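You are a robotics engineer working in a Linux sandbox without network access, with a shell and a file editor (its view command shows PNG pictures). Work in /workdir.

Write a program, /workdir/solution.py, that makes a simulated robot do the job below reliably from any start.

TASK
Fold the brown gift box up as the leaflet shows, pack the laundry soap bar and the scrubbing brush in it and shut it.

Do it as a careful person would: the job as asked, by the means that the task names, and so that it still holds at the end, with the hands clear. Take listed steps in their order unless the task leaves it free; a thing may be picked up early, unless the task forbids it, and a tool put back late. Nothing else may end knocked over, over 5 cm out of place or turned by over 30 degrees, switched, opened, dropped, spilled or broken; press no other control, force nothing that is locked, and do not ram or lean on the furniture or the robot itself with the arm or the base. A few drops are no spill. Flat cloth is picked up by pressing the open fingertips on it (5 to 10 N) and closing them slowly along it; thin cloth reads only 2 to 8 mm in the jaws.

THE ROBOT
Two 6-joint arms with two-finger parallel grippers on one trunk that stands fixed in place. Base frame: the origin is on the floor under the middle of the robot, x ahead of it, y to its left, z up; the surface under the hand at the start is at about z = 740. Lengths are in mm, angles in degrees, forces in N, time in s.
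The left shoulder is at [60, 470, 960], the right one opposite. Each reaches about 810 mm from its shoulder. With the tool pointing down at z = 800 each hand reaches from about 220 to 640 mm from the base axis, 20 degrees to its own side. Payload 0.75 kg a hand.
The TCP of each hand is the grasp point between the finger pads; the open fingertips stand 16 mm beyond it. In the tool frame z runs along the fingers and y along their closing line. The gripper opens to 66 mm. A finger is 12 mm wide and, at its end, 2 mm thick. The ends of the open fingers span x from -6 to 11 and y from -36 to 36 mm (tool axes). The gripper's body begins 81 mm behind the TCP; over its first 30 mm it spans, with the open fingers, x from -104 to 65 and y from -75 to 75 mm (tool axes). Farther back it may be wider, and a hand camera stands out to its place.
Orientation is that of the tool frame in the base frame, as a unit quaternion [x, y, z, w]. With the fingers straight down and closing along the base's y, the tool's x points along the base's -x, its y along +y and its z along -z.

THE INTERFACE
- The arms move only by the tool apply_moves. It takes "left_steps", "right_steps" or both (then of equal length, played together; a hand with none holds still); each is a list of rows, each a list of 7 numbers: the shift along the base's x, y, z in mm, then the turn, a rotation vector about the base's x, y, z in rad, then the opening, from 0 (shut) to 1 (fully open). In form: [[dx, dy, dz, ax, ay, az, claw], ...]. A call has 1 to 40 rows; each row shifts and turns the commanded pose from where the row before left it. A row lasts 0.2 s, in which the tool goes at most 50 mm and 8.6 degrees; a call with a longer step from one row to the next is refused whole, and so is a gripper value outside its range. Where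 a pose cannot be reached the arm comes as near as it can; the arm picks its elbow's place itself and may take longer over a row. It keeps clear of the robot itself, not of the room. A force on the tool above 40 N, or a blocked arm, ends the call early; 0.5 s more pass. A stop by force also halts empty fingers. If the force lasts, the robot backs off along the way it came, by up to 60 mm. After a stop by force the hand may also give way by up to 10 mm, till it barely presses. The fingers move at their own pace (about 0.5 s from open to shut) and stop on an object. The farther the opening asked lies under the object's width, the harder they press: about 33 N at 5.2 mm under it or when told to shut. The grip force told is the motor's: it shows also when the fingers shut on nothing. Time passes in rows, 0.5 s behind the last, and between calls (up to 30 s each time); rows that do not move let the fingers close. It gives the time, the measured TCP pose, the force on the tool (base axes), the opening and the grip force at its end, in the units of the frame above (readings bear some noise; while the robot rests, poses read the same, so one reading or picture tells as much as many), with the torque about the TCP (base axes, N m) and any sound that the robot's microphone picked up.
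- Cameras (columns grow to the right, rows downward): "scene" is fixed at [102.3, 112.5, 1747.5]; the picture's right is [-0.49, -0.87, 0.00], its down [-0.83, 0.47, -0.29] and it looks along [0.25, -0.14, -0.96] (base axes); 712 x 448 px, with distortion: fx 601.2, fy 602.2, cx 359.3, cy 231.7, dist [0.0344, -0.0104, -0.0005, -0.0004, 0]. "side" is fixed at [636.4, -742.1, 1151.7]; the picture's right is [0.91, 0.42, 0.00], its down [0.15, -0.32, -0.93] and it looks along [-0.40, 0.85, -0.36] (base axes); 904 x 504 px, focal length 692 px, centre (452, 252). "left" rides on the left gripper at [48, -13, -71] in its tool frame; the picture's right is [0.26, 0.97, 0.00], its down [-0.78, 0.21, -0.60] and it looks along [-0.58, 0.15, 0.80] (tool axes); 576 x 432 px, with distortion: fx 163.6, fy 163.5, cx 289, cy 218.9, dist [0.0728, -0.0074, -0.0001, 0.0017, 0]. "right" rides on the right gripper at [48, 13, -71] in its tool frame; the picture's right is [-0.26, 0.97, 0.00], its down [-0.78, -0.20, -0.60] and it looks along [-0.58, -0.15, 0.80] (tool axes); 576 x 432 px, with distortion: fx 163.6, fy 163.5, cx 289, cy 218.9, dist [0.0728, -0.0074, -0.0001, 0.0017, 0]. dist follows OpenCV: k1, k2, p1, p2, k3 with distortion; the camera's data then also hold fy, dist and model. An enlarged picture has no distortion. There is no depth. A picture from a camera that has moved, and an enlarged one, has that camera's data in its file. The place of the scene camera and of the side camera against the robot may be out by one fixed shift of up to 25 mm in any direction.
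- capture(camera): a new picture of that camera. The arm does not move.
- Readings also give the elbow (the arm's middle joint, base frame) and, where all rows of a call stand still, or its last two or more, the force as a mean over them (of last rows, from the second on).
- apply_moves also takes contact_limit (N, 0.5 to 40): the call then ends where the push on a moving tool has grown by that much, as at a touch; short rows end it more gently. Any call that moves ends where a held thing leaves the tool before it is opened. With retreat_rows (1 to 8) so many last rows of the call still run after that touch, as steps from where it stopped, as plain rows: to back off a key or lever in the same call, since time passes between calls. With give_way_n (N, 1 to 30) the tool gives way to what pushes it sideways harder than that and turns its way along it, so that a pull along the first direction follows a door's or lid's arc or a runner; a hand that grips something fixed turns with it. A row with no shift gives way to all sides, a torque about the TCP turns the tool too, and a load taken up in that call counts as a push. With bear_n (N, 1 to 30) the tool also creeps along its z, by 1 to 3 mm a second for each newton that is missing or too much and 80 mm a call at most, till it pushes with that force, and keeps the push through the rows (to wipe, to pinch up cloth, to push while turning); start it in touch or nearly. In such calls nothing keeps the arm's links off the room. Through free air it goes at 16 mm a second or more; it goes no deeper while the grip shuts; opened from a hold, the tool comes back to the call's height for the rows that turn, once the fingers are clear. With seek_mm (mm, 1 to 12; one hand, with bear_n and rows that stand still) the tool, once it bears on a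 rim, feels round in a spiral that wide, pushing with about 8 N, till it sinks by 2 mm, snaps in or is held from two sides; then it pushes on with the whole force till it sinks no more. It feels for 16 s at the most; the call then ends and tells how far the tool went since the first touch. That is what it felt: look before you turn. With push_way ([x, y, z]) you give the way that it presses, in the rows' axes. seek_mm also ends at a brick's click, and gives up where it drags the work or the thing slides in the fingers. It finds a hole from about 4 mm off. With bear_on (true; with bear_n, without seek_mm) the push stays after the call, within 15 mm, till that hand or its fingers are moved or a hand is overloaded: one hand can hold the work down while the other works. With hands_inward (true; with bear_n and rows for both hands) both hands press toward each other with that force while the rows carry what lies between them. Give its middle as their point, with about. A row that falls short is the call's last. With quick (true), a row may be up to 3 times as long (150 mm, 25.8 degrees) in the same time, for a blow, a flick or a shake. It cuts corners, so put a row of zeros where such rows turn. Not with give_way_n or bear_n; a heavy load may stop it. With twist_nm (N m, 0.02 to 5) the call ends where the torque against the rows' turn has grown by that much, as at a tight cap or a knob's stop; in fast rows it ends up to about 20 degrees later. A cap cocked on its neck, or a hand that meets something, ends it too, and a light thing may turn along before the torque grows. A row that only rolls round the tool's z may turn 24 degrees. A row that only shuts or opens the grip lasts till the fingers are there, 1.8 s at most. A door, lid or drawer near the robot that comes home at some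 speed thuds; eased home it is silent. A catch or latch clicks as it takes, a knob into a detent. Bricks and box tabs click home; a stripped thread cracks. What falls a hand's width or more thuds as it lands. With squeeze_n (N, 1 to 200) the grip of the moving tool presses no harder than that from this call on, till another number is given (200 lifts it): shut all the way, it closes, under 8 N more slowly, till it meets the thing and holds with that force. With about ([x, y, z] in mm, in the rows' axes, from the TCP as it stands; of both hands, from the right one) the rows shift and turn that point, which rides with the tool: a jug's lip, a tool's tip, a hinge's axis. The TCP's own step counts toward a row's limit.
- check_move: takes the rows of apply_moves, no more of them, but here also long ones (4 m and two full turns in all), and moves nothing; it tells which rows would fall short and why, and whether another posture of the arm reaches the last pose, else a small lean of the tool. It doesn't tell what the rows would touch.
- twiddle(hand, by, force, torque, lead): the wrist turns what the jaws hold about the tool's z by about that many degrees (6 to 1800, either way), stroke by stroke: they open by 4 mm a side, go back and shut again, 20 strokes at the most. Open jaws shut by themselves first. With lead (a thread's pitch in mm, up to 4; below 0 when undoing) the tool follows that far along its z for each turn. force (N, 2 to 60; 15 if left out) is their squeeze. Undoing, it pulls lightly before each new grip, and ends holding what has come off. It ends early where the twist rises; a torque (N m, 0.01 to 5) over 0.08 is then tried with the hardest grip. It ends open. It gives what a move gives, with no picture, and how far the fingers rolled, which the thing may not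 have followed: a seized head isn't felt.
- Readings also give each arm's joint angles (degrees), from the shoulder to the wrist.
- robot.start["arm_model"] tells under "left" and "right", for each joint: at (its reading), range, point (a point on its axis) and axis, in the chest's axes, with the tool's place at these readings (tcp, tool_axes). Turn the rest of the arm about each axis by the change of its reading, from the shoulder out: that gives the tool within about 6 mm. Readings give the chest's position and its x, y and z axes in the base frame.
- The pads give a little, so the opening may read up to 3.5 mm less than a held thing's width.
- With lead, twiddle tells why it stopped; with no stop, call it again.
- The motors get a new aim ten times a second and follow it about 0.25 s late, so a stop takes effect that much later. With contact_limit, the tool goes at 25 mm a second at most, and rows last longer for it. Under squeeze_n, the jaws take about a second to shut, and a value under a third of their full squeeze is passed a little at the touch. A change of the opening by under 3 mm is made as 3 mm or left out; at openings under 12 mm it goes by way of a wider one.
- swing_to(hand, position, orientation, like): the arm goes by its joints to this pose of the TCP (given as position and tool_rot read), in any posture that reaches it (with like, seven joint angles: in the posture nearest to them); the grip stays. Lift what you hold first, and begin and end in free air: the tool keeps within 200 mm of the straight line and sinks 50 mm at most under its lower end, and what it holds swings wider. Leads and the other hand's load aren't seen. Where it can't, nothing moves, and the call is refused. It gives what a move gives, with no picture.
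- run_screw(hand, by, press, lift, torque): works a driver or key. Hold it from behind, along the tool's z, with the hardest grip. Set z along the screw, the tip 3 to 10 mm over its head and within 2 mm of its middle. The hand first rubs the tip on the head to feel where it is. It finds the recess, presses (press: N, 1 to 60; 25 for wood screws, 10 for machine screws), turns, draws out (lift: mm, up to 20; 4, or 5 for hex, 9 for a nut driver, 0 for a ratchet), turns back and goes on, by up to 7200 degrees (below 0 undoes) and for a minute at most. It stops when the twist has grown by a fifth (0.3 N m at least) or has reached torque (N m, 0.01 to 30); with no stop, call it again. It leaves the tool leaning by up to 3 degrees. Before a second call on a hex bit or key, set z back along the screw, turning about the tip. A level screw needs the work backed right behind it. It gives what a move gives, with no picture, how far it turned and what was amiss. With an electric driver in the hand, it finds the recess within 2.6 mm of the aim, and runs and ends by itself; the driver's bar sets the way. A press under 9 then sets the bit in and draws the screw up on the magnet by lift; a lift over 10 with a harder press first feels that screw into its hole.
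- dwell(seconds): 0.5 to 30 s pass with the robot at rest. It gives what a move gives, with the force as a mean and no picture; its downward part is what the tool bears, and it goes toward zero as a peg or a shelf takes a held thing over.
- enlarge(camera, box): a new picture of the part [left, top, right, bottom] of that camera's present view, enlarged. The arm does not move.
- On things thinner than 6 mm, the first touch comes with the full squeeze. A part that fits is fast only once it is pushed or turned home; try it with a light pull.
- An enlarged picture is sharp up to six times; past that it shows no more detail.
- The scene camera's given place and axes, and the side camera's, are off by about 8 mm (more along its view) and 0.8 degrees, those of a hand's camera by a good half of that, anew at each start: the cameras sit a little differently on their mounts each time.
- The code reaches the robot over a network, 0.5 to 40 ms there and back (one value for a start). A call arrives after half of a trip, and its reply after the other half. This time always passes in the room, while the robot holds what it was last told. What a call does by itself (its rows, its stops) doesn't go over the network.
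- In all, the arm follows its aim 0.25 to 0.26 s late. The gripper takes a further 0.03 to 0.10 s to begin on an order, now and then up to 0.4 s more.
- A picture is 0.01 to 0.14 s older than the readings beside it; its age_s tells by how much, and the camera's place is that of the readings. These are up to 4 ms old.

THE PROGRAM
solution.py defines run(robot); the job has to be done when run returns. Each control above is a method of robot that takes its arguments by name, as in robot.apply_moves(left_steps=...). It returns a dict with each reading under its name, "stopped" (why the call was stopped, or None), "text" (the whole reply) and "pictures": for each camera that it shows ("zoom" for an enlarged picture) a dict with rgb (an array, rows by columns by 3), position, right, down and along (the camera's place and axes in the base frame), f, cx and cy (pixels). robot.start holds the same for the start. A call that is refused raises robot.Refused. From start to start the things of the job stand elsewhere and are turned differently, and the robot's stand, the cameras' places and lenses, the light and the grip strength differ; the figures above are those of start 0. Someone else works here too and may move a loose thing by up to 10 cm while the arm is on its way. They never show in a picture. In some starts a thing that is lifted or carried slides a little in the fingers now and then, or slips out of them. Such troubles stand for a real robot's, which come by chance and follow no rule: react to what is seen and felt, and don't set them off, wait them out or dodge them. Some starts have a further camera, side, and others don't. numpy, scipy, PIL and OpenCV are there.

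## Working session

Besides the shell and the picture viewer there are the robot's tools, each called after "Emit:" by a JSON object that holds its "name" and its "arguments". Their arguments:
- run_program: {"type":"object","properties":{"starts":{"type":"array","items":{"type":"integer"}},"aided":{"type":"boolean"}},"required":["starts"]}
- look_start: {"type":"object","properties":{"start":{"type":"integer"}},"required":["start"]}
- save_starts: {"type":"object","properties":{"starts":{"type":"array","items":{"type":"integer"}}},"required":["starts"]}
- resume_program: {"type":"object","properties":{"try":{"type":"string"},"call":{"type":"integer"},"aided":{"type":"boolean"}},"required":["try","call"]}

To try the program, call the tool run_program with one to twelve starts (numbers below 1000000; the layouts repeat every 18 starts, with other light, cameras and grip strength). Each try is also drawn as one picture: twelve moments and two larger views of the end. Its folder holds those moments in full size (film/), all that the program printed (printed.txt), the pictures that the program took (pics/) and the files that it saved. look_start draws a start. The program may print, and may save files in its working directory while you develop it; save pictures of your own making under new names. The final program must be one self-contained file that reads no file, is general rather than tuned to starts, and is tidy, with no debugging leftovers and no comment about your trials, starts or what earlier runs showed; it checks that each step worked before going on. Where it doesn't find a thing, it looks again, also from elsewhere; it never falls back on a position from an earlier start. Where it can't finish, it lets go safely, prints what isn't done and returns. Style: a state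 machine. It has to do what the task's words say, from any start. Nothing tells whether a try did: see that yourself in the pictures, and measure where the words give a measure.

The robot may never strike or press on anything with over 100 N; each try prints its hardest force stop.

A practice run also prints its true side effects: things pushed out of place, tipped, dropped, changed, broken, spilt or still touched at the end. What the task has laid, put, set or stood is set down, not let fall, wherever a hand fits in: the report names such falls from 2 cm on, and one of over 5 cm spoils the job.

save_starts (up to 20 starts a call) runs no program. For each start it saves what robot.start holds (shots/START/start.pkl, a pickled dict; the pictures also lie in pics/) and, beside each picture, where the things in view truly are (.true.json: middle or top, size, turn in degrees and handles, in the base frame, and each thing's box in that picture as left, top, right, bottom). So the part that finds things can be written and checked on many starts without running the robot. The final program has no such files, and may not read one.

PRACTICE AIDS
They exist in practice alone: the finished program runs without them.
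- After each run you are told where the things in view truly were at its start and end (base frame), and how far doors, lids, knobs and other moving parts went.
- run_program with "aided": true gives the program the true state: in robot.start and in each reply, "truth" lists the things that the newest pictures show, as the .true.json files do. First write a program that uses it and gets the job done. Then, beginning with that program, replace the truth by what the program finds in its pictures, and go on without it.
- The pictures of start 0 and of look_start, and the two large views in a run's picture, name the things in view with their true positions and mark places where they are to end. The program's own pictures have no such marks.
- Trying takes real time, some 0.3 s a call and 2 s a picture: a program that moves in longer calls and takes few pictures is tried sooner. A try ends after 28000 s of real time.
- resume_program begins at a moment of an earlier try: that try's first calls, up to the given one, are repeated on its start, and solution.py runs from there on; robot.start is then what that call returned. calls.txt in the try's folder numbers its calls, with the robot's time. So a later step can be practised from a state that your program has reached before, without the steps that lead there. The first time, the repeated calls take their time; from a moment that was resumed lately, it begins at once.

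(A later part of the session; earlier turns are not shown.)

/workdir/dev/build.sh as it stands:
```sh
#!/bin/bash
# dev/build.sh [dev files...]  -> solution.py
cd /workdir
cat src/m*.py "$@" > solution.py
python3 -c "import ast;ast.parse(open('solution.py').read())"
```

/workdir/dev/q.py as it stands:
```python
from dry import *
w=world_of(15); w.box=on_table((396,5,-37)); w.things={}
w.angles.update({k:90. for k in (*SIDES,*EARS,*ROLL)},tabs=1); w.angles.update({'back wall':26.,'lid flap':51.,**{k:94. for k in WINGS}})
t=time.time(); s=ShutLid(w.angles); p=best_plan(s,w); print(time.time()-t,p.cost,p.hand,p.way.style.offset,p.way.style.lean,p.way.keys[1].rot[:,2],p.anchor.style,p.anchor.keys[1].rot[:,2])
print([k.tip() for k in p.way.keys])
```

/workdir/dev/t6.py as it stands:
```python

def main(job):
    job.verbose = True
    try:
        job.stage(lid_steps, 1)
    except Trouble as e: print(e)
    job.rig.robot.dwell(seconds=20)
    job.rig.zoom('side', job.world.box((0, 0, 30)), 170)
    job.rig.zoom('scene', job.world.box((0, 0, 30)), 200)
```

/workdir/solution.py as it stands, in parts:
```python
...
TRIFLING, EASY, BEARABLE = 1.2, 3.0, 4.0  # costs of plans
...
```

```bash
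cd /workdir; cat src/m7_job.py; cat src/m6_slide.py
```

```text
# ---------------------------------------------------------------- what is still to be folded

def across_from(side):
    return grid(-PANELS[side].out[0] * np.array([20, 45, 70]), (-100, -50, 0, 50, 100))


def ears_of(side):
    return [ear for ear in EARS if PANELS[ear].parent == side]


def side_steps(angles):
    steps = []
    for name in SIDES:
        if angles[name] < 5:
            steps.append(Nick(name, angles, (-40, 0, 40)))
        elif angles[name] < 78 and max(angles[ear] for ear in ears_of(name)) < 30:
            steps.append(Fold(name, angles, (-50, 0, 50), across_from(name)))
    return steps


def ear_steps(angles):
    steps = []
    for side in SIDES:
        ears = [TuckEar(ear, angles) for ear in ears_of(side) if angles[ear] < 78]
        steps += ears if ears or angles[side] > 83 else [StandSide(side, angles, across_from(side))]
    return steps


def front_steps(angles):
    if angles["front wall"] > 82 and sum(angles[name] for name in ROLL) > 258:
        return [] if angles["tabs"] else [PressTabs(angles)]
    if angles["front wall"] > 30:
        return [RollOver(angles)]
    if edge_of("inner wall", angles)[2] > 6:
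        return [RaiseFront(angles)]
    return [Nick("inner wall", angles, (-15, 0, 15))]


def lid_edge_steps(angles):
    steps, angles = [], {**angles, "back wall": 0.0, "lid": 0.0}
    for name in (*WINGS, "lid flap"):
        out = PANELS[name].out
        offsets = np.array([210.0, 222.0, 235.0]) * out[0] if name in WINGS else (-40, 0, 40)
        if angles[name] < 5:
            steps.append(Nick(name, angles, offsets))
        elif name in WINGS and angles[name] < 88:
            spots = grid(-out[0] * np.array([0, 25, 50, 72]), (185, 215, 245))
            steps.append(Fold(name, angles, offsets, spots, top=175.0, press=22.0))
        elif angles[name] < 42:
            steps.append(Fold(name, angles, offsets, grid((-60, -30, 0, 30, 60), (192, 207, 222)), top=104.0, press=0.0))
    return steps


def back_steps(angles):
    return [RaiseBack(angles)] if angles["back wall"] + angles["lid"] < 20 else []


def pack_steps(angles):
    return [Pack(name, angles) for name in SIZES if not angles[name]]


def lid_steps(angles):
    return [ShutLid(angles)] if angles["back wall"] + angles["lid"] < 172 else []


STAGES = [side_steps, ear_steps, front_steps, lid_edge_steps, back_steps, pack_steps, lid_steps]


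def steps_ahead(stage, angles):
    """The steps that will be needed in this stage and the next ones, each with its weight in choosing a place."""
    ahead, stages = [], STAGES[STAGES.index(stage):]
    for weight, wanted in zip((1.0, 0.3, 0.3) if stage is back_steps else (1.0, 0.3), stages):
        while steps := wanted(angles):
            ahead += [(step, weight) for step in steps]
            for step in steps:
                angles = {**angles, **step.result}
    return ahead


def lookout(hand, target, distance):
    """A pose in which the hand's camera has a point on the table well in view, from the side of its own shoulder."""
    heading = (target - SHOULDER[hand]) * (1, 1, 0)
    lean = np.degrees(np.arcsin(np.clip((np.linalg.norm(heading) - 215) / (distance + WRIST_TO_TCP), 0.1, 0.72)))
    ahead = unit(heading) * sind(lean) - Z * cosd(lean)
    tcp = target - ahead * distance
    tcp -= unit(heading) * max(0, np.linalg.norm((tcp - ahead * WRIST_TO_TCP - SHOULDER[hand])[:2]) - 500)
    return Pose(tcp, tool_axes(ahead, np.cross(Z, heading)), 0.0)


class Job:
    def __init__(self, robot):
        self.rig, self.sight = Rig(robot), Sight()
        self.world = self.scene = self.load = None
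        self.doubtful = []
        self.done = {"tabs": 0, **dict.fromkeys(SIZES, 0)}

    def view(self, source, picture=None):
        rig = self.rig
        view = View(source, picture or rig.picture(source), rig.reading(source) if source in HANDS else None)
        view.camera = self.sight.camera(view)
        balls = [arm_balls(hand, *vars(rig.pose(hand)).values()) for hand in HANDS]
        blocks = [(Frame(np.eye(3), np.zeros(3)), *map(np.array, PLATFORM))]
        if self.load:
            corners = block(self.load.name)
            blocks.append((self.load.frame(rig), corners.min(0) - 6, corners.max(0) + 6))
        view.mask(np.vstack(balls), np.tile(ARM_RADII, 2), blocks)
        return view

    def close_up(self):
        """An enlarged view of the box from the scene camera."""
        size = np.array(self.scene.maps.shape[1::-1])
        pixels = self.scene.project(self.world.box(np.vstack(slabs(self.world.angles))))
        half = max(np.ptp(pixels, axis=0) / size * 0.5 + 0.07)
        if half > 0.42:
            return self.view("scene")
        middle = np.clip((pixels.min(0) + pixels.max(0)) / 2, half * size, (1 - half) * size)
        return self.view("scene", self.rig.enlarged("scene", [*(middle - half * size), *(middle + half * size)]))

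    def adopt(self):
        """Takes over what the sight has made of the last views."""
        for name in ROLL if self.done["tabs"] else ():
            self.sight.assume_angle(name, 90.0, 0.5)
        self.world = replace(self.world, box=self.sight.box, angles={**self.sight.angles, **self.done})
        for hand in HANDS:
            self.rig.recalibrate(self.sight.calibration(hand))

    def grounds(self, views):
        """The views laid onto the table, less the box and, where they are known, the leaflet and the floor."""
        world, grounds = self.world, [Ground(view) for view in views]
        for ground in grounds:
            ground.leave_out([world.box(corners) for corners in slabs(world.angles)])
            if world.edge:
                ground.leave_out([world.leaflet(LEAFLET)], 16)
                ground.known &= (ground.cells - world.edge.origin[:2]) @ world.edge.rot[:2, 0] > 0
        return grounds

    def see_room(self, views):
        """Finds the table's edge and the leaflet."""
        world, near = self.world, self.world.box.flat()
        world.edge = None
        grounds = self.grounds(views)
        world.edge = find_edge(grounds, near)
        world.leaflet = find_leaflet(grounds, world.edge, near)[1]

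    def see_things(self, views):
        grounds = self.grounds(views)
        for name in SIZES:
            fit, frame = find_thing(name, grounds, self.world.box.flat(), 700)
            if fit > 0.6:
                self.world.things[name] = frame

    def first_look(self):
        views = [self.view(source, self.rig.robot.start["pictures"][source]) for source in ("scene", *HANDS)]
        for view in views[1:]:
            self.sight.see_fingers(view)
        self.sight.search_box(views, np.array([400.0, 0.0, 0.0]), 450, 180)
        self.sight.refine(views, rounds=9)
        self.scene, self.world = views[0], World(self.sight.box, None, None, {}, self.sight.angles)
        self.adopt()
        self.see_room(views)
        self.see_things(views)
        self.survey(wide=True)

    def survey(self, wide=False):
        """Draws both hands back, and looks at the box with their cameras and the scene camera."""
        world, doubtful = self.world, self.doubtful
        corners = [corners for name, corners in zip(PANELS, slabs(world.angles)) if name in doubtful or not doubtful]
        target = world.box(np.vstack(corners).mean(0) * (0.7, 0.7, 0))
        travel(self.rig, world, {hand: lookout(hand, target, 420 if wide else 300) for hand in HANDS})
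        views = [self.view("scene") if wide else self.close_up(), *map(self.view, HANDS)]
        self.sight.track(views, doubtful)
        self.doubtful = []
        self.adopt()
        if wide:
            self.see_room(views)
        self.see_things(views)

    def glance(self, hands, slid=1.0):
        """Makes sure from close by that the box is where it was, and learns how the hands stand to it."""
        views = [self.view(hand) for hand in hands]
        self.sight.loosen(slid)
        for doubt in (2.5, 6.0):
            for hand in hands:
                self.sight.loosen_arm(hand, doubt)
            if self.sight.try_refine(views):
                self.adopt()
                return self.world.box
        raise Trouble("the box is not where it was")

    def expect(self, angles):
        for name, angle in angles.items():
            if name in CREASES:
                self.sight.assume_angle(name, angle, 6.0)
            else:
                self.done[name] = angle
        self.adopt()

    def expect_box(self, place, doubt):
        self.sight.assume(Sight.PART["box"], place, (doubt / 2, doubt / 2, doubt / 5))

    def spot(self, name, hand):
        """Looks at a loose thing from above it, and makes sure that it is still where it was."""
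        before = self.world.things.pop(name).flat()
        fit, frame = find_thing(name, self.grounds([self.view(hand)]), before, 130)
        if fit < 0.3:
            raise Trouble(f"the {name} is no longer there")
        place = frame.flat()
        place[2] = before[2] + wrap(2 * (place[2] - before[2])) / 2
        self.world.things[name] = on_table(place)
        if np.hypot(*(place - before)[:2]) > 20 or abs(place[2] - before[2]) > 15:
            raise Trouble(f"the {name} has been moved")

    def parked(self, hand):
        return Pose(*arm_forward(hand, PARKED[hand])[:2], 0.0)

    def carry_out(self, step, plan):
        goals = step.approach(plan, self.world)
        travel(self.rig, self.world, {OTHER[plan.hand]: self.parked(OTHER[plan.hand]), **goals})
        self.rig.settle(*goals, within=3, tries=1)
        step.look(self, plan)
        self.doubtful = [name for name in step.result if name in CREASES]
        self.world.failed += tuple(goals.items())
        step.perform(self, plan)
        self.expect(step.result)
        self.survey()
        if step.worked(self.world.angles):
            self.world.failed = ()

    def withdraw(self):
        """Takes the load off both hands, and draws them back and up from whatever they touch."""
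        rig, paths = self.rig, {}
        if self.load and self.load.is_held(rig):
            self.load.put_back(self)
        self.load = None
        for hand in HANDS:
            here = rig.pose(hand)
            if here.tcp[2] < TABLE_Z + 170:
                here = here.opened(min(JAW, here.width + 10) if here.width > 2 else 0)
                back = here.shifted(Z * 12 - here.rot[:, 2] * 30)
                paths[hand] = [here, here, back, back.shifted(Z * 70)]
        if paths:
            rig.move(paths, step=15, squeeze_n=200)

    def recover(self):
        self.withdraw()
        self.survey()

    def move_box(self, goal):
        for _ in range(3):
            off = self.world.box.flat() - goal
            if np.hypot(*off[:2]) < 14 and abs(wrap(off[2])) < 5 or not (move := plan_move(self.world, goal)):
                return
            self.carry_out(*move)

    def advance(self, stage):
        """Does one step of a stage, or moves the box to where one can be done. True once the stage is complete."""
        steps = stage(self.world.angles)
        plans = [(plan, step) for step in steps if (plan := best_plan(step, self.world)) and plan.cost < BEARABLE]
        if plans:
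            plan, step = min(plans, key=lambda pair: pair[0].cost)
            self.carry_out(step, plan)
        elif steps and stage is pack_steps and not any(within_grasp(step.name, self.world) for step in steps):
            self.carry_out(*plan_fetch(steps[0].name, self.world))
        elif steps:
            self.move_box(choose_place(self.world, steps, steps_ahead(stage, self.world.angles)))
        return not steps


# ---------------------------------------------------------------- moving the box and the things

class Carry(Step):
    """Moves the box over the table by one of its standing walls."""
    name = "box"
    touched = [*SIDES, *ROLL]
    OPENING = 36.0
    LIFT = 6.0

    def __init__(self, world, places):
        angles, ways = world.angles, []
        self.places = places
        motions = [world.box.inverse() @ on_table(place) for place in places[3::3]]
        walls = [side for side in SIDES if angles[side] > 65] + ["front wall"] * bool(angles["tabs"])
        for wall, offset, finger, lean, sideways in itertools.product(walls, (-38, 0, 38), (1, -1), (-10, 0, 10), SIDEWAYS):
            hinge = hinge_of(wall)
            point = hinge.point(angles[wall], 36, offset) + Y * 3.4 * (wall == "front wall")
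            hold = tip_at(point, hinge.facing(finger, lean, sideways), self.OPENING)
            keys = [hold, *(hold.seen_from(motion) for motion in motions)]
            cost = (sideways / 30) ** 2 + (lean / 12) ** 2 + abs(offset) / 150
            ways.append(Way(cost, [keys[0].shifted(Z * 65), *keys, keys[-1].shifted(Z * 65)]))
        self.work = Choice(ways, [(1, angles)], self.touched)

    def perform(self, job, plan):
        rig, hand, hold = job.rig, plan.hand, plan.way.keys[1]
        rig.go(hand, hold.seen_from(job.world.box), step=25)
        rig.settle(hand, within=2, tries=1)
        rig.go(hand, *[rig.aim[hand].opened(0)] * 4)
        path = [hold.seen_from(on_table(place)).opened(0).shifted(Z * self.LIFT) for place in self.places]
        job.expect_box(self.places[-1], doubt=25)
        rig.go(hand, *path, step=14, angle=4)
        rig.go(hand, path[-1].shifted(-Z * (self.LIFT - 2)))
        job.note("carried")
        here = rig.aim[hand].opened(self.OPENING)
        rig.go(hand, here, here, here.shifted(Z * 65), step=22)


class Drag(Step):
    """Slides the flat blank or a loose thing straight over the table, under one pressing fingertip."""
    PRESS = 14.0

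    def __init__(self, name, world, spots, shift):
        self.name, self.touched, self.shift = name, [name], shift
        along = shift @ world.box.rot
        ways = [Way(way.cost, [*way.keys, *(key.shifted(along) for key in way.keys[::-1])], way.style)
                for way in anchor_ways(spots, (0, 15, 28, 38, 45))]
        self.work = Choice(ways, [(1, world.angles)])

    def surcharge(self, hand, way, world):
        """The finger needs the table under it."""
        ends = world.edge.inverse()(world.box(way.style) + np.outer((0, 1), self.shift))
        return 0.0 if ends[:, 0].min() > 30 else np.inf

    def perform(self, job, plan):
        rig, hand, extra = job.rig, plan.hand, -self.PRESS * Z
        rig.press_on(hand, plan.way.keys[1].seen_from(job.world.box), extra)
        start, drag = rig.pose(hand).opened(0), unit(self.shift) * self.PRESS / 2
        if self.name == "box":
            job.expect_box(job.world.box.flat() + self.shift, doubt=15)
        else:
            job.world.things[self.name] = Frame(np.eye(3), self.shift) @ job.world.things[self.name]
        for share in np.linspace(0, 1, int(np.linalg.norm(self.shift) / 22) + 2)[1:]:
            pose = start.shifted(self.shift * share)
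            rig.go(hand, rig.sprung(hand, pose, extra + drag), step=8)
            level = pose.shifted(Z * (rig.pose(hand).tcp - pose.tcp)[2])
            sideways = capped((extra + 0.4 * rig.lag_force(hand, level)) * (1, 1, 0), 6)
            extra = sideways + Z * (extra[2] - 0.5 * (self.PRESS + rig.effort(hand)[2]))
            job.note("drag")
        rig.lift_off(hand, HOVER - 20)


def line_of_places(start, goal, count):
    return start + np.outer(np.linspace(0, 1, count), [*(goal - start)[:2], wrap(goal[2] - start[2])])


def plan_move(world, goal):
    """A step that takes the box to the goal, or as far toward it as one hand can, with its plan; or None."""
    here, standing = world.box.flat(), max(world.angles[side] for side in SIDES) > 65
    for share in (1, 0.7, 0.45, 0.25):
        places = line_of_places(here, line_of_places(here, goal, 21)[int(20 * share)], 13)
        if standing:
            step = Carry(world, places)
        else:
            spots = lying(grid((-50, 0, 50), (-105, -40, 0, 40, 105, 205)), world.angles)
            step = Drag("box", world, spots, (places[-1] - here) * (1, 1, 0))
        plan = best_plan(step, world, TRIFLING)
        if plan and plan.cost < BEARABLE + 2:
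            return step, plan
    return None


def rim_points(angles):
    """Points along the edges of all panels, in the box frame."""
    points = []
    for name, frame in panel_frames(angles).items():
        corners = np.pad(PANELS[name].outline, ((0, 0), (0, 1)))
        for a, b in zip(corners, np.roll(corners, 1, 0)):
            points.extend(frame(np.linspace(a, b, int(np.linalg.norm(b - a) / 40) + 1, endpoint=False)))
    return np.array(points)


def room_at(world, rim, places):
    """How much room the box has round it at each of these places, and before it would tip off the table."""
    c, s = cosd(places[:, 2:]), sind(places[:, 2:])
    points = np.vstack([rim, rim.mean(0)])
    points = np.stack([places[:, :1] + c * points[:, 0] - s * points[:, 1], places[:, 1:2] + s * points[:, 0] + c * points[:, 1],
                       TABLE_Z + points[:, 2] + 0 * c], -1)
    middles = np.stack([points[:, -1], np.pad(places[:, :2], ((0, 0), (0, 1)))], 1)
    return np.minimum(world.distance(points, berth=0).min(1), world.edge.inverse()(middles)[..., 0].min(1) - 45)


def choose_place(world, now, later):
    """The place to move the box to, so that one of the steps `now` and as many as may be of `later` can be done."""
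    here, rim = world.box.flat(), rim_points(world.angles)
    least = min(12.0, room_at(world, rim, here[None])[0] - 1)
    turnable = max(world.angles[side] for side in SIDES) > 65

    def distance(places):
        return np.hypot(*(places - here).T[:2]) / 200 + abs(wrap(places[..., 2] - here[2])) / 60

    def burden(place, bound):
        there, total = replace(world, box=on_table(place)), distance(place)
        if total > bound or room_at(world, rim, line_of_places(here, place, 16)).min() < least:
            return np.inf
        if not any(plan_cost(step, there) < EASY for step in now):
            return np.inf
        for step, weight in later:
            total += weight * (plan_cost(step, there) - TRIFLING)
            if total > bound:
                return np.inf
        return total if plan_move(world, place) else np.inf

    def best_of(places, best, bound):
        places = places[room_at(world, rim, places) > 20]
        for place in places[np.argsort(distance(places))]:
            if (total := burden(place, bound)) < bound:
                best, bound = place, total
        return best, bound

    if turnable:
        coarse = itertools.product(range(300, 620, 45), range(-300, 301, 60), range(0, 360, 18))
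    else:
        coarse = itertools.product(range(260, 640, 20), range(-320, 321, 30), here[2:])
    nudges = np.array(list(itertools.product((-22, 0, 22), (-30, 0, 30), (-9, 0, 9) if turnable else (0,))), float)
    best, bound = best_of(np.vstack([list(coarse), here + 2 * nudges]), None, np.inf)
    if best is None:
        raise Trouble("no place on the table suits the next step")
    return best_of(best + nudges, best, bound)[0]


SLOTS = {"soap bar": np.array([33.0, 5.0, BOARD]), "brush": np.array([-33.0, 5.0, BOARD])}


@functools.cache
def grasps():
    """Ways to take a thing across its width, in its own frame. Two in a row differ by half a turn."""
    ways = []
    for along, across, half in itertools.product(range(-42, 43, 7), (-12, -6, 0, 6, 12), (0, 180)):
        hold = tip_at(Z * 13, turn(Z, half) @ turn(X, across) @ turn(Y, along) @ tool_axes(-Z, Y), JAW)
        ways.append(Way((along / 35) ** 2 + (across / 12) ** 2, [hold.shifted(Z * 95), hold], len(ways) // 2))
    return Choice(ways, [])


def grasp_costs(name, hand, world, mind_box=True):
    """For each kind of grasp of a loose thing that this arm can reach, its cost and its way."""
    numbers, costs, balls = grasps().within_reach(hand, replace(world, box=world.things[name]), [name])
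    if mind_box:
        costs = np.where((box_distance(world.box.inverse()(balls), world.angles) - ARM_RADII).min((1, 2)) > 3, costs, np.inf)
    return {grasps().ways[numbers[i]].style: (costs[i], grasps().ways[numbers[i]]) for i in np.argsort(-costs)}


def within_grasp(name, world):
    """Whether an arm could pick a loose thing up where it lies, if the box were out of the way."""
    return any(cost < 2.2 for hand in HANDS for cost, _ in grasp_costs(name, hand, world, mind_box=False).values())


def plan_fetch(name, world):
    """A step that drags a loose thing to where an arm can pick it up, with its plan."""
    thing, to_box = world.things[name], world.box.inverse()
    spots = [to_box(thing((x, 0, SIZES[name][2]))) for x in (0, -18, 18)]
    others = replace(world, things={other: frame for other, frame in world.things.items() if other != name})
    rim = thing([(x, y, 40) for x in (-48, 0, 48) for y in (-20, 20)])
    for length, heading in itertools.product((60, 90, 120, 160, 200), range(0, 360, 20)):
        shift = turn(Z, heading) @ X * length
        swept = rim + np.linspace(0.15, 1, 7)[:, None, None] * shift
        room = np.minimum(others.distance(swept), box_distance(to_box(swept - Z * 38), world.angles))
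        on_top = world.edge.inverse()(swept)[..., 0].min() > 20
        moved = replace(world, things={**world.things, name: Frame(thing.rot, thing.origin + shift)})
        if room.min() > 14 and room[-1].min() > 35 and on_top and within_grasp(name, moved):
            step = Drag(name, world, spots, shift)
            if plan := best_plan(step, world, TRIFLING):
                return step, plan
    raise Trouble(f"the {name} is out of reach")


@dataclass
class Load:
    """A thing between the fingers, with the pose in which it was taken and where it lay then."""
    name: str
    hand: str
    taken_at: Pose
    lay_at: Frame

    def frame(self, rig):
        now = rig.pose(self.hand)
        return Frame(now.rot, now.tcp) @ Frame(self.taken_at.rot, self.taken_at.tcp).inverse() @ self.lay_at

    def is_held(self, rig):
        return abs(rig.pose(self.hand).width - SIZES[self.name][1] + 1) < 7

    def check(self, rig):
        if not self.is_held(rig):
            raise Trouble(f"the {self.name} is not between the fingers")

    def set_down(self, job, pose):
        """Lowers the thing until it is borne, and opens the fingers just clear of it."""
        rig = job.rig
        rig.touch(self.hand, pose.opened(0))
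        self.check(rig)
        here = rig.pose(self.hand)
        if here.tcp[2] - pose.tcp[2] > 9:
            raise Trouble(f"the {self.name} has come down on something")
        here = here.opened(here.width + 8)
        rig.go(self.hand, here, here, squeeze_n=200)
        job.load = None

    def put_back(self, job):
        rig = job.rig
        here = rig.pose(self.hand).opened(0)
        rig.go(self.hand, here.shifted(Z * max(0, self.taken_at.tcp[2] + 95 - here.tcp[2])), step=20)
        travel(rig, job.world, {self.hand: self.taken_at.shifted(Z * 95).opened(0)}, laden=self.hand)
        self.set_down(job, self.taken_at)
        job.world.things[self.name] = self.lay_at


class Pack(Step):
    """Picks a loose thing up across its width, and sets it down in the box."""
    SQUEEZE = 14.0

    def __init__(self, name, angles):
        self.name, self.touched, self.result = name, [name], {name: 1}
        slot = Frame(turn(Z, 90), SLOTS[name])
        ways = [Way(0.0, [key.seen_from(slot).opened(SIZES[name][1] + 6) for key in way.keys], way.style) for way in grasps().ways]
        self.work = Choice(ways, [(1, angles)])
        self.known = {}

    def grasp(self, hand, way, world):
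        key = hand, *world.box.flat()
            self.known[key] = grasp_costs(self.name, hand, world) if self.name in world.things else {}
        return self.known[key].get(way.style, (np.inf, None))

    def surcharge(self, hand, way, world):
        return self.grasp(hand, way, world)[0]

    def approach(self, plan, world):
        self.pick = self.grasp(plan.hand, plan.way, world)[1]
        return {plan.hand: self.pick.keys[0].seen_from(world.things[self.name])}

    def look(self, job, plan):
        job.spot(self.name, plan.hand)

    def perform(self, job, plan):
        rig, hand = job.rig, plan.hand
        above, hold = (key.seen_from(job.world.things[self.name]) for key in self.pick.keys)
        rig.go(hand, above, hold.shifted(Z * 32), step=25)
        rig.settle(hand, within=2, tries=1)
        rig.go(hand, hold, step=12)
        if rig.pose(hand).tcp[2] - hold.tcp[2] > 7:
            raise Trouble(f"a finger has landed on the {self.name}")
        rig.go(hand, hold.opened(0), squeeze_n=self.SQUEEZE)
        job.note(f"gripped {rig.pose(hand).width:.1f}")
        load = job.load = Load(self.name, hand, rig.pose(hand), job.world.things.pop(self.name))
        load.check(rig)
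        rig.go(hand, above.opened(0), step=20)
        load.check(rig)
        travel(rig, job.world, {hand: plan.way.keys[0].seen_from(job.world.box).opened(0)}, laden=hand)
        load.check(rig)
        box = job.glance([hand])
        load.set_down(job, plan.way.keys[1].seen_from(box))
        job.expect(self.result)
        rig.go(hand, rig.aim[hand].shifted(Z * 95), step=22)
```

```bash
cd /workdir; python3 - <<'E'
s=open('dev/t6.py').read()
s=s.replace("    job.verbose = True\n","    global BEARABLE\n    BEARABLE = 6.0\n    job.verbose = True\n")
open('dev/t6.py','w').write(s)
E
dev/build.sh dev/harness.py dev/saved.py dev/t6.py; python3 -m py_compile solution.py && echo ok; cat dev/pr.sh; cd dev; timeout 100 python3 q.py
```

```text
ok
#!/bin/bash
# last run's prints, optionally grepped
d=$(ls -d /workdir/runs/${RUN}* | tail -1); echo $d
grep -v '^ *$' $d/printed.txt | grep -E "${1:-.}" | cut -c1-${W:-170}
0.17203879356384277 4.635420744373201 left -30 23.22196677755446 [-0.  -0.7 -0.7] [  0. -71.  61.] [-0.3  0.5 -0.8]
[array([-30. , 273.5, 118. ]), array([-30. , 273.5,  58. ]), array([-30. , 159.1, 142.6]), array([-30. ,  64.1, 133.9]), array([-30. ,  31.1,  97.1]), array([-30. ,  18.6,  64.1])]
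```

Emit:
{"name": "resume_program", "arguments": {"try": "060_start15", "call": 692, "aided": true}}

```text
start 15: the program ran to its end; ended at 965 s after 22 calls; force stops 0; side effects: none; picture: runs/063_start15/film.png
truly, at the start (base frame, mm): brown gift box middle [398.0, 58.0, 741.0], turned 38.0 degrees; laundry soap bar middle [357.0, -330.0, 754.0], turned 12.0 degrees; brown gift box inside top [397.0, 60.0, 743.0], turned 38.0 degrees; scrubbing brush middle [336.0, -225.0, 755.0], turned 8.0 degrees; brown gift box back wall middle [333.0, 141.0, 741.0], turned to -0.0 degrees (shut 90.0, open 0.0); brown gift box left back ear middle [240.0, 65.0, 741.0], turned to 0.0 degrees (shut 90.0, open 0.0); brown gift box left side middle [303.0, -16.0, 741.0], turned to 0.0 degrees (shut 90.0, open 0.0); brown gift box lid middle [271.0, 220.0, 741.0], turned to -0.0 degrees (shut 90.0, open 0.0); brown gift box right back ear middle [429.0, 213.0, 741.0], turned to 0.0 degrees (shut 90.0, open 0.0); brown gift box right side middle [493.0, 133.0, 741.0], turned to -0.0 degrees (shut 90.0, open 0.0); brown gift box left lid wing middle [184.0, 156.0, 741.0], turned to 0.0 degrees (shut 90.0, open 0.0); brown gift box left front ear middle [367.0, -96.0, 741.0], turned to -0.0 degrees (shut 90.0, open 0.0); brown gift box front wall middle [463.0, -24.0, 741.0], turned to -0.0 degrees (shut 90.0, open 0.0); brown gift box right lid wing middle [355.0, 290.0, 741.0], turned to 0.0 degrees (shut 90.0, open 0.0); brown gift box wall top middle [483.0, -50.0, 741.0], turned to -0.0 degrees (shut 90.0, open 0.0); brown gift box right front ear middle [556.0, 52.0, 741.0], turned to -0.0 degrees (shut 90.0, open 0.0)
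truly, at the end (base frame, mm): brown gift box middle [374.0, -26.0, 741.0], turned -27.0 degrees; laundry soap bar middle [410.0, -32.0, 757.0], turned 61.0 degrees; brown gift box inside top [375.0, -24.0, 743.0], turned -27.0 degrees; scrubbing brush middle [355.0, 5.0, 758.0], turned -118.0 degrees; brown gift box left lid wing middle [371.0, 156.0, 845.0], turned to 92.8 degrees (shut 90.0, open 0.0); brown gift box wall top middle [341.0, -91.0, 799.0], turned to 88.9 degrees (shut 90.0, open 0.0); brown gift box front wall middle [339.0, -94.0, 770.0], turned to 89.5 degrees (shut 90.0, open 0.0); brown gift box lid flap middle [475.0, 171.0, 901.0], turned to 50.2 degrees (shut 90.0, open 0.0); brown gift box inner wall middle [343.0, -88.0, 771.0], turned to 90.4 degrees (shut 90.0, open 0.0); brown gift box right front ear middle [396.0, -119.0, 770.0], turned to 89.6 degrees (shut 90.0, open 0.0); brown gift box lid middle [453.0, 128.0, 827.0], turned to 7.3 degrees (shut 90.0, open 0.0); brown gift box left back ear middle [352.0, 67.0, 770.0], turned to 91.6 degrees (shut 90.0, open 0.0); brown gift box left side middle [293.0, 16.0, 770.0], turned to 89.8 degrees (shut 90.0, open 0.0); brown gift box back wall middle [420.0, 63.0, 759.0], turned to 37.6 degrees (shut 90.0, open 0.0); brown gift box right side middle [456.0, -68.0, 770.0], turned to 89.2 degrees (shut 90.0, open 0.0); brown gift box right lid wing middle [523.0, 78.0, 845.0], turned to 94.8 degrees (shut 90.0, open 0.0)
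truly, parts that move: brown gift box back wall turns from 90 (shut) to 0 (open) degrees: -0 at the start, -0 to 90.6 on the way, 37.6 at the end; brown gift box left back ear turns from 90 (shut) to 0 (open) degrees: 0 at the start, 0 to 95.2 on the way, 91.6 at the end; brown gift box left side turns from 90 (shut) to 0 (open) degrees: 0 at the start, 0 to 89.8 on the way, 89.8 at the end; brown gift box lid turns from 90 (shut) to 0 (open) degrees: -0 at the start, -0.6 to 24.8 on the way, 7.3 at the end; brown gift box right back ear turns from 90 (shut) to 0 (open) degrees: 0 at the start, 0 to 97.3 on the way, 97.2 at the end; brown gift box right side turns from 90 (shut) to 0 (open) degrees: -0 at the start, -0 to 89.2 on the way, 89.2 at the end; brown gift box left lid wing turns from 90 (shut) to 0 (open) degrees: 0 at the start, 0 to 92.8 on the way, 92.8 at the end; brown gift box left front ear turns from 90 (shut) to 0 (open) degrees: -0 at the start, -0 to -0 on the way, -0 at the end
```

```bash
cd /workdir; W=200 dev/pr.sh
```

```text
/workdir/runs/063_start15
   NOTE taken
== ShutLid lid left cost 4.7 z -0,-7,-7 tip -30,275,56 anchor 0,-71,61 -3,5,-8
   glance err -1,-4,-0 rbe+4
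   glance err -3,-5,0 rbe+4
   over tip -25,62,101 F 0,-9,-11 A 1,-66,63 F -1,2,-18 t=933 #703 (397,10,-37) fw=90 wt=89 iw=90? bw=91 l=25 lf=51 ls=90 lbe=95 llw=93 rs=89 rbe=97 rlw=95
   glance err 19,31,-9 l+50 rbe+4
   TROUBLE the box is not where it was t=937 #706 (375,-26,-28) fw=90 l=13 lbe=92 p bar=410,-32,757,60,0 brush=355,5,758,-119,0
   done t=943 #711 (374,-26,-27) fw=90 wt=89 iw=90 bw=38 l=7.3 lf=50 ls=90 lbe=92 llw=93 rs=89 rbe=97 rlw=95 p bar=410,-32,757,61,0 brush=355,5,758,-118,0 | err 15,26,-1 bw-5 l+23 rbe+4
the box does not look as it should
END t=943 #713 (374,-26,-27) fw=90 wt=89 iw=90 bw=38 l=7.3 lf=50 ls=90 lbe=92 llw=93 rs=89 rfe=90 rbe=97? rlw=95 p bar=410,-32,757,61,0 brush=355,5,758,-118,0
```

```bash
cd /workdir; cat dev/lg.py; ls runs/063_start15/ runs/063_start15/film; cat runs/063_start15/calls.txt | cut -c1-150 | tail -24
```

```text
# usage: lg.py RUN first last : tips and efforts in the (true) box frame
from vt import *
d=sorted(glob.glob('/workdir/runs/'+sys.argv[1]+'*'))[-1]; log=pickle.load(open(d+'/log.pkl','rb')); m=pickle.load(open(d+'/marks.pkl','rb'))
I=lambda v:','.join(f'{x:.0f}' for x in v); S=Sight(); T={}; box=None; old={}
n0=len(open(d+'/calls.txt').readlines())-len(log)+1
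Ls=pickle.load(open(d+'/shots.pkl','rb'))
for n,(aim,r) in enumerate(log,n0):
    for t in r.get('truth') or []: T[t['name'].replace('brown gift box ','')]=t
    if int(sys.argv[2])<=n<=int(sys.argv[3]) and 'left_position' in r:
        b=T['brown gift box']; L=[L for L in Ls if L['calls']<n][-1]; S.state=L['after']; tb=L['truth']['brown gift box']; tinv=on_table([*tb['centre'][:2],tb['yaw']]).inverse(); inv=S.box.inverse(); line=f'{n} '
        for h in (sys.argv[4:] or HANDS):
            p=S.calibration(h).true_pose(pose_of(r,h)); tips=I(inv(p.tip())) if p.width<3 else I(inv(p.tip(1)))+' '+I(inv(p.tip(-1))); line+=f"{h[0]} {tips} aim {I(inv.rot@(aim[h][0]-p.tcp))} F {I(-inv.rot@r[h+'_force'])} | "
        a={k:T[k]['now'] for k in CREASES if k in T}
        print(line,I(tinv(b['centre'])[:2]),int(b['yaw']-tb['yaw']),*[f"{''.join(w[0] for w in k.split())}={v:.0f}" for k,v in a.items() if abs(v-old.get(k,0))>.6]); old=a
runs/063_start15/:
calls.txt
film
film.png
log.pkl
marks.pkl
pics
printed.txt
shots.pkl
solution.py

runs/063_start15/film:
00_916s.png
01_916s.png
02_916s.png
03_965s.png
04_965s.png
05_965s.png
06_965s.png
07_965s.png
08_965s.png
09_965s.png
10_965s.png
11_965s.png
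691 915.9 s capture
692 915.9 s capture
693 921.5 s apply_moves
694 922.2 s apply_moves
695 922.2 s capture
696 923.5 s apply_moves
697 924.4 s apply_moves
698 925.1 s apply_moves
699 925.9 s apply_moves
700 926.6 s apply_moves
701 926.6 s capture
702 927.9 s apply_moves
703 933.2 s apply_moves
704 935.3 s apply_moves
705 936.9 s apply_moves
706 936.9 s capture
707 939.6 s apply_moves
708 943.0 s apply_moves
709 943.0 s enlarge
710 943.1 s capture
711 943.2 s capture
712 965.1 s dwell
713 965.2 s enlarge
714 965.2 s enlarge
```

View /workdir/runs/063_start15/film.png

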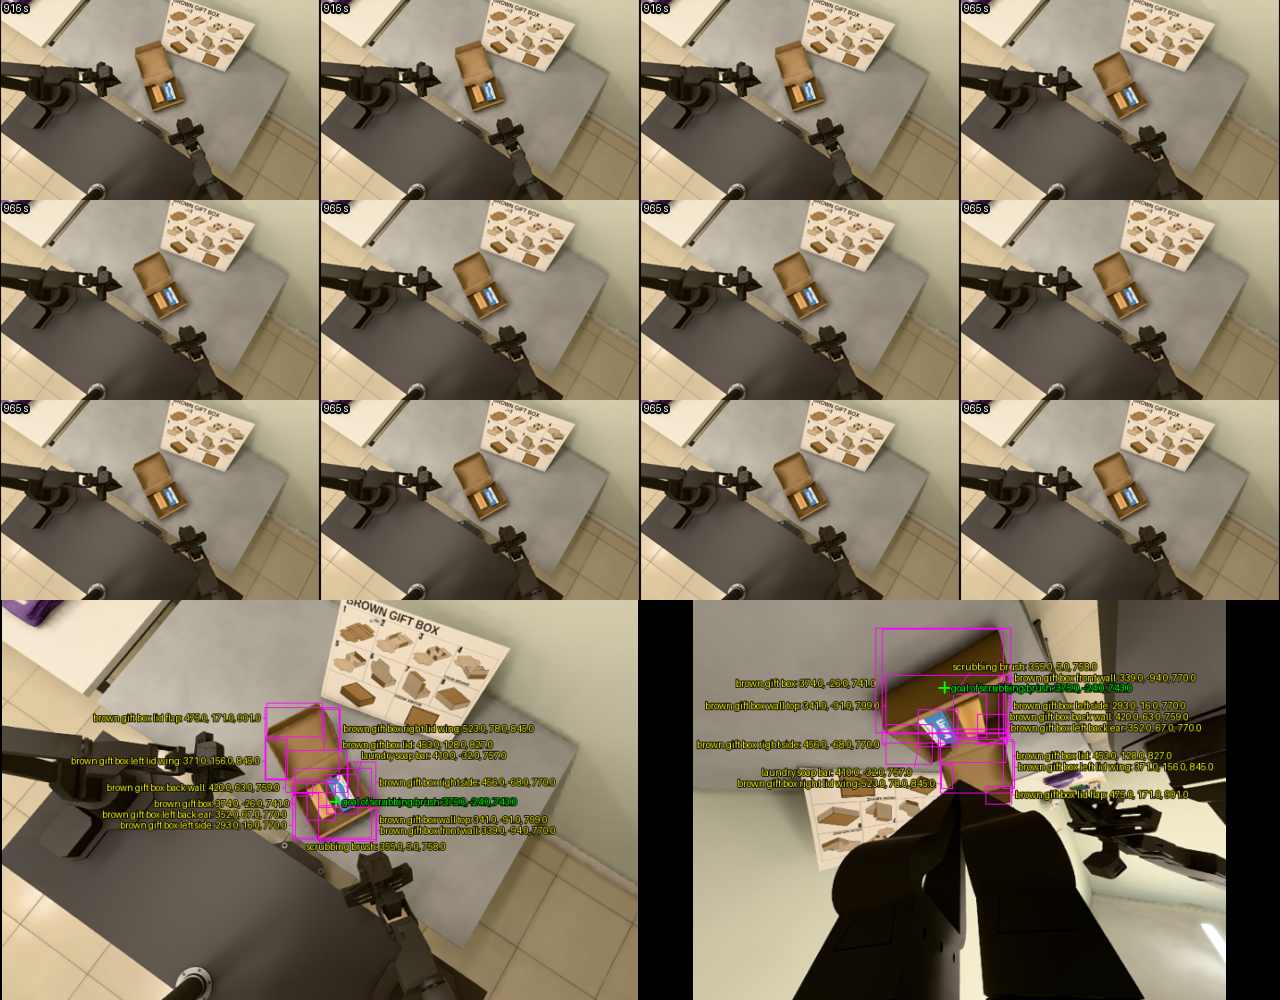

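```bash
cd /workdir; for r in 059 060; do RUN=$r W=190 dev/pr.sh | grep -A22 ShutLid; done; cd dev; python3 lg.py 063 702 705
```

```text
== ShutLid lid left cost 2.2 z 3,-6,-7 tip 1,279,58 anchor 52,-71,61 -3,5,-8
   glance err -1,-4,-0 lfe+85 llw+4 rfe+94
   glance err -2,-3,-1 lfe+85 llw+4 rfe+94
   over tip 3,180,142 F -9,-3,3 A -1,-0,-16 t=1044 #787 (395,3,-37) fw=90 wt=89 iw=90? bw=56 l=3.2 lf=94 ls=89 lbe=91 llw=93 rs=89 rbe=97 rlw=96 p bar=425,-15,757,53,0 brush=376,32,758,52,0
   over tip 2,61,171 F -8,-2,3 A -0,-0,-16 t=1047 #788 (395,3,-37) bw=90 l=11
   over tip 2,-12,130 F -1,-0,-3 A -2,-1,-16 t=1048 #789 (395,3,-37) l=52
   glance err -2,-4,-1 lfe+84 llw+4 rfe+94
   entry tip -2,-31,110 F 4,-3,-2 A 0,-0,4 t=1051 #792 (394,3,-37) fw=90 l=66
   entry tip -1,-33,111 F -4,-1,0 A 0,7,-1 t=1053 #793 (394,3,-37) lf=114
   entry tip -0,-37,102 F -2,-1,-4 A -1,1,-3 t=1054 #794 (394,3,-37) l=71 lf=112
   entry tip -1,-40,92 F -1,-1,-3 A -0,-0,-2 t=1054 #795 (394,3,-37) l=77 lf=109
   entry tip -1,-40,91 F 1,-2,-2 A -2,-5,3 t=1056 #796 (394,3,-37) lf=98
   lag [ 0. -3.  7.] tip -2,-43,74 F -2,-0,-2 A -1,-3,4 t=1058 #798 (394,3,-37) l=86 lf=94
   lag [-0. -2.  3.] tip -1,-45,67 F 5,-1,-3 A -0,-2,2 t=1058 #799 (394,3,-37) l=89
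   lag [-1.  0. -0.] tip 1,-46,64 F 6,-2,-3 A -0,-3,3 t=1059 #800 (394,2,-37) l=90 brush=376,31,758,52,0
   lag [-1.  1. -1.] tip 2,-47,65 F 0,-0,-2 A -0,-2,3 t=1060 #801 (394,2,-37) 
   press tip -1,-47,60 F -4,1,-7 A -0,-3,3 t=1061 #802 (394,3,-37) l=92 brush=375,32,758,52,0
   press tip -1,-47,59 F 0,1,-19 A 1,-3,3 t=1061 #803 (394,3,-37) 
   press tip -0,-48,59 F -0,-1,-29 A -0,-2,2 t=1062 #804 (394,3,-37) 
   done t=1068 #809 (394,3,-37) fw=90 wt=89 iw=90 bw=50 l=54 lf=94 ls=90 lbe=89 llw=93 rs=90 rbe=89 rlw=96 p bar=425,-15,757,53,0 brush=375,32,758,52,0 | err -0,-3,-0 bw+55 l+23 lfe+84 lbe+2
too many steps
END t=1068 #811 (394,3,-37) fw=90 wt=89 iw=90 bw=50 l=54 lf=94 ls=90 lfe=90 lbe=89 llw=93 rs=90 rfe=90 rbe=89? rlw=96? p bar=425,-15,757,53,0 brush=375,32,758,52,0
== ShutLid lid left cost 3.1 z -0,-7,-7 tip -50,272,49 anchor 48,-71,61 -3,5,-8
   glance err -1,-4,-0 lfe+5 rfe+5 rbe+4
   glance err -2,-5,0 lfe+5 rfe+5 rbe+4
   over tip -49,1,128 F 0,-2,-3 A -0,2,-18 t=933 #702 (397,10,-37) fw=90 bw=90 l=49 lf=47 brush=379,39,759,-126,0
   glance err -1,-5,-4 bw+3 l-4 lf+10 lfe+5 rfe+5 rbe+4
   poised tip -50,-19,106 F 0,-1,-4 A 0,-1,4 t=937 #705 (392,5,-34) fw=90 l=66 lf=40 p bar=424,-10,757,54,0 brush=373,34,758,-123,0
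   tuck tip -50,-20,106 F -1,-1,-3 A 1,4,-2 t=938 #706 (392,5,-34) 
   tuck tip -51,-21,105 F -0,1,-2 A -1,-1,-2 t=939 #707 (392,5,-34) l=67 lf=51
   tuck tip -51,-21,104 F 0,-0,-2 A 1,5,-2 t=940 #708 (392,5,-34) lf=65
   tuck tip -51,-21,104 F 0,-2,-2 A -0,6,-1 t=941 #709 (393,8,-32) bw=89 l=69 lf=74 p bar=426,-7,757,56,0 brush=373,36,758,-122,0
   tuck tip -51,-21,104 F 0,-1,-2 A 1,6,-2 t=942 #710 (395,14,-28) bw=88 l=71 p bar=428,2,757,60,0 brush=372,40,758,-117,0
   entry tip -50,-28,92 F 6,-2,-3 A 1,3,-2 t=943 #711 (395,14,-27) bw=90 l=77 lf=63 brush=372,41,758,-117,0
   lag [-1. -4.  2.] tip -51,-32,73 F -1,-0,-6 A 0,-0,3 t=946 #713 (395,14,-27) bw=90 l=86 lf=34
   lag [-3.  0. -6.] tip -47,-35,70 F 11,-3,-14 A 0,-1,4 t=946 #714 (396,11,-26) l=88 lf=12 p bar=429,-1,757,61,0 brush=373,37,758,-116,0
   lag [-3.  1. -9.] tip -47,-35,69 F 5,-6,-19 A 0,-1,2 t=947 #715 (396,10,-26) lf=2.0 p bar=430,-1,757,61,0 brush=373,36,758,-116,0
   press tip -47,-35,69 F -0,-1,-16 A 0,-2,3 t=948 #717 (396,10,-26) lbe=92
   done t=954 #722 (396,10,-26) fw=90 wt=89 iw=90 bw=49 l=50 lf=22 ls=90 lfe=90? lbe=90 llw=93 rs=89 rfe=90? rbe=89 rlw=95 p bar=430,-1,757,61,0 brush=373,36,758,-116,0 | err -0,-3,-1 lfe+5 
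too many steps
END t=954 #724 (396,10,-26) fw=90 wt=89 iw=90 bw=49 l=50 lf=22 ls=90 lfe=90 lbe=90 llw=93 rs=89? rfe=90 rbe=89? rlw=95 p bar=430,-1,757,61,0 brush=373,36,758,-116,0
703 l -31,275,57 aim 1,-0,-1 F -1,0,-2 | r 1,-66,63 aim -1,-10,-16 F -1,2,-19 |  0,0 0 fw=90 wt=89 iw=90 bw=26 lf=51 ls=90 lbe=91 llw=93 rs=89 rbe=97 rlw=95
704 l -25,62,101 aim -5,-23,-4 F 0,-9,-11 | r 1,-66,63 aim -1,-10,-16 F -1,2,-18 |  0,0 0 bw=91 l=25 lbe=95
705 l -29,44,97 aim -1,-4,-1 F -1,-2,-3 | r 0,-124,110 aim 0,1,-1 F -0,-6,3 |  1,-25 7 fw=90 l=15 lbe=94
```

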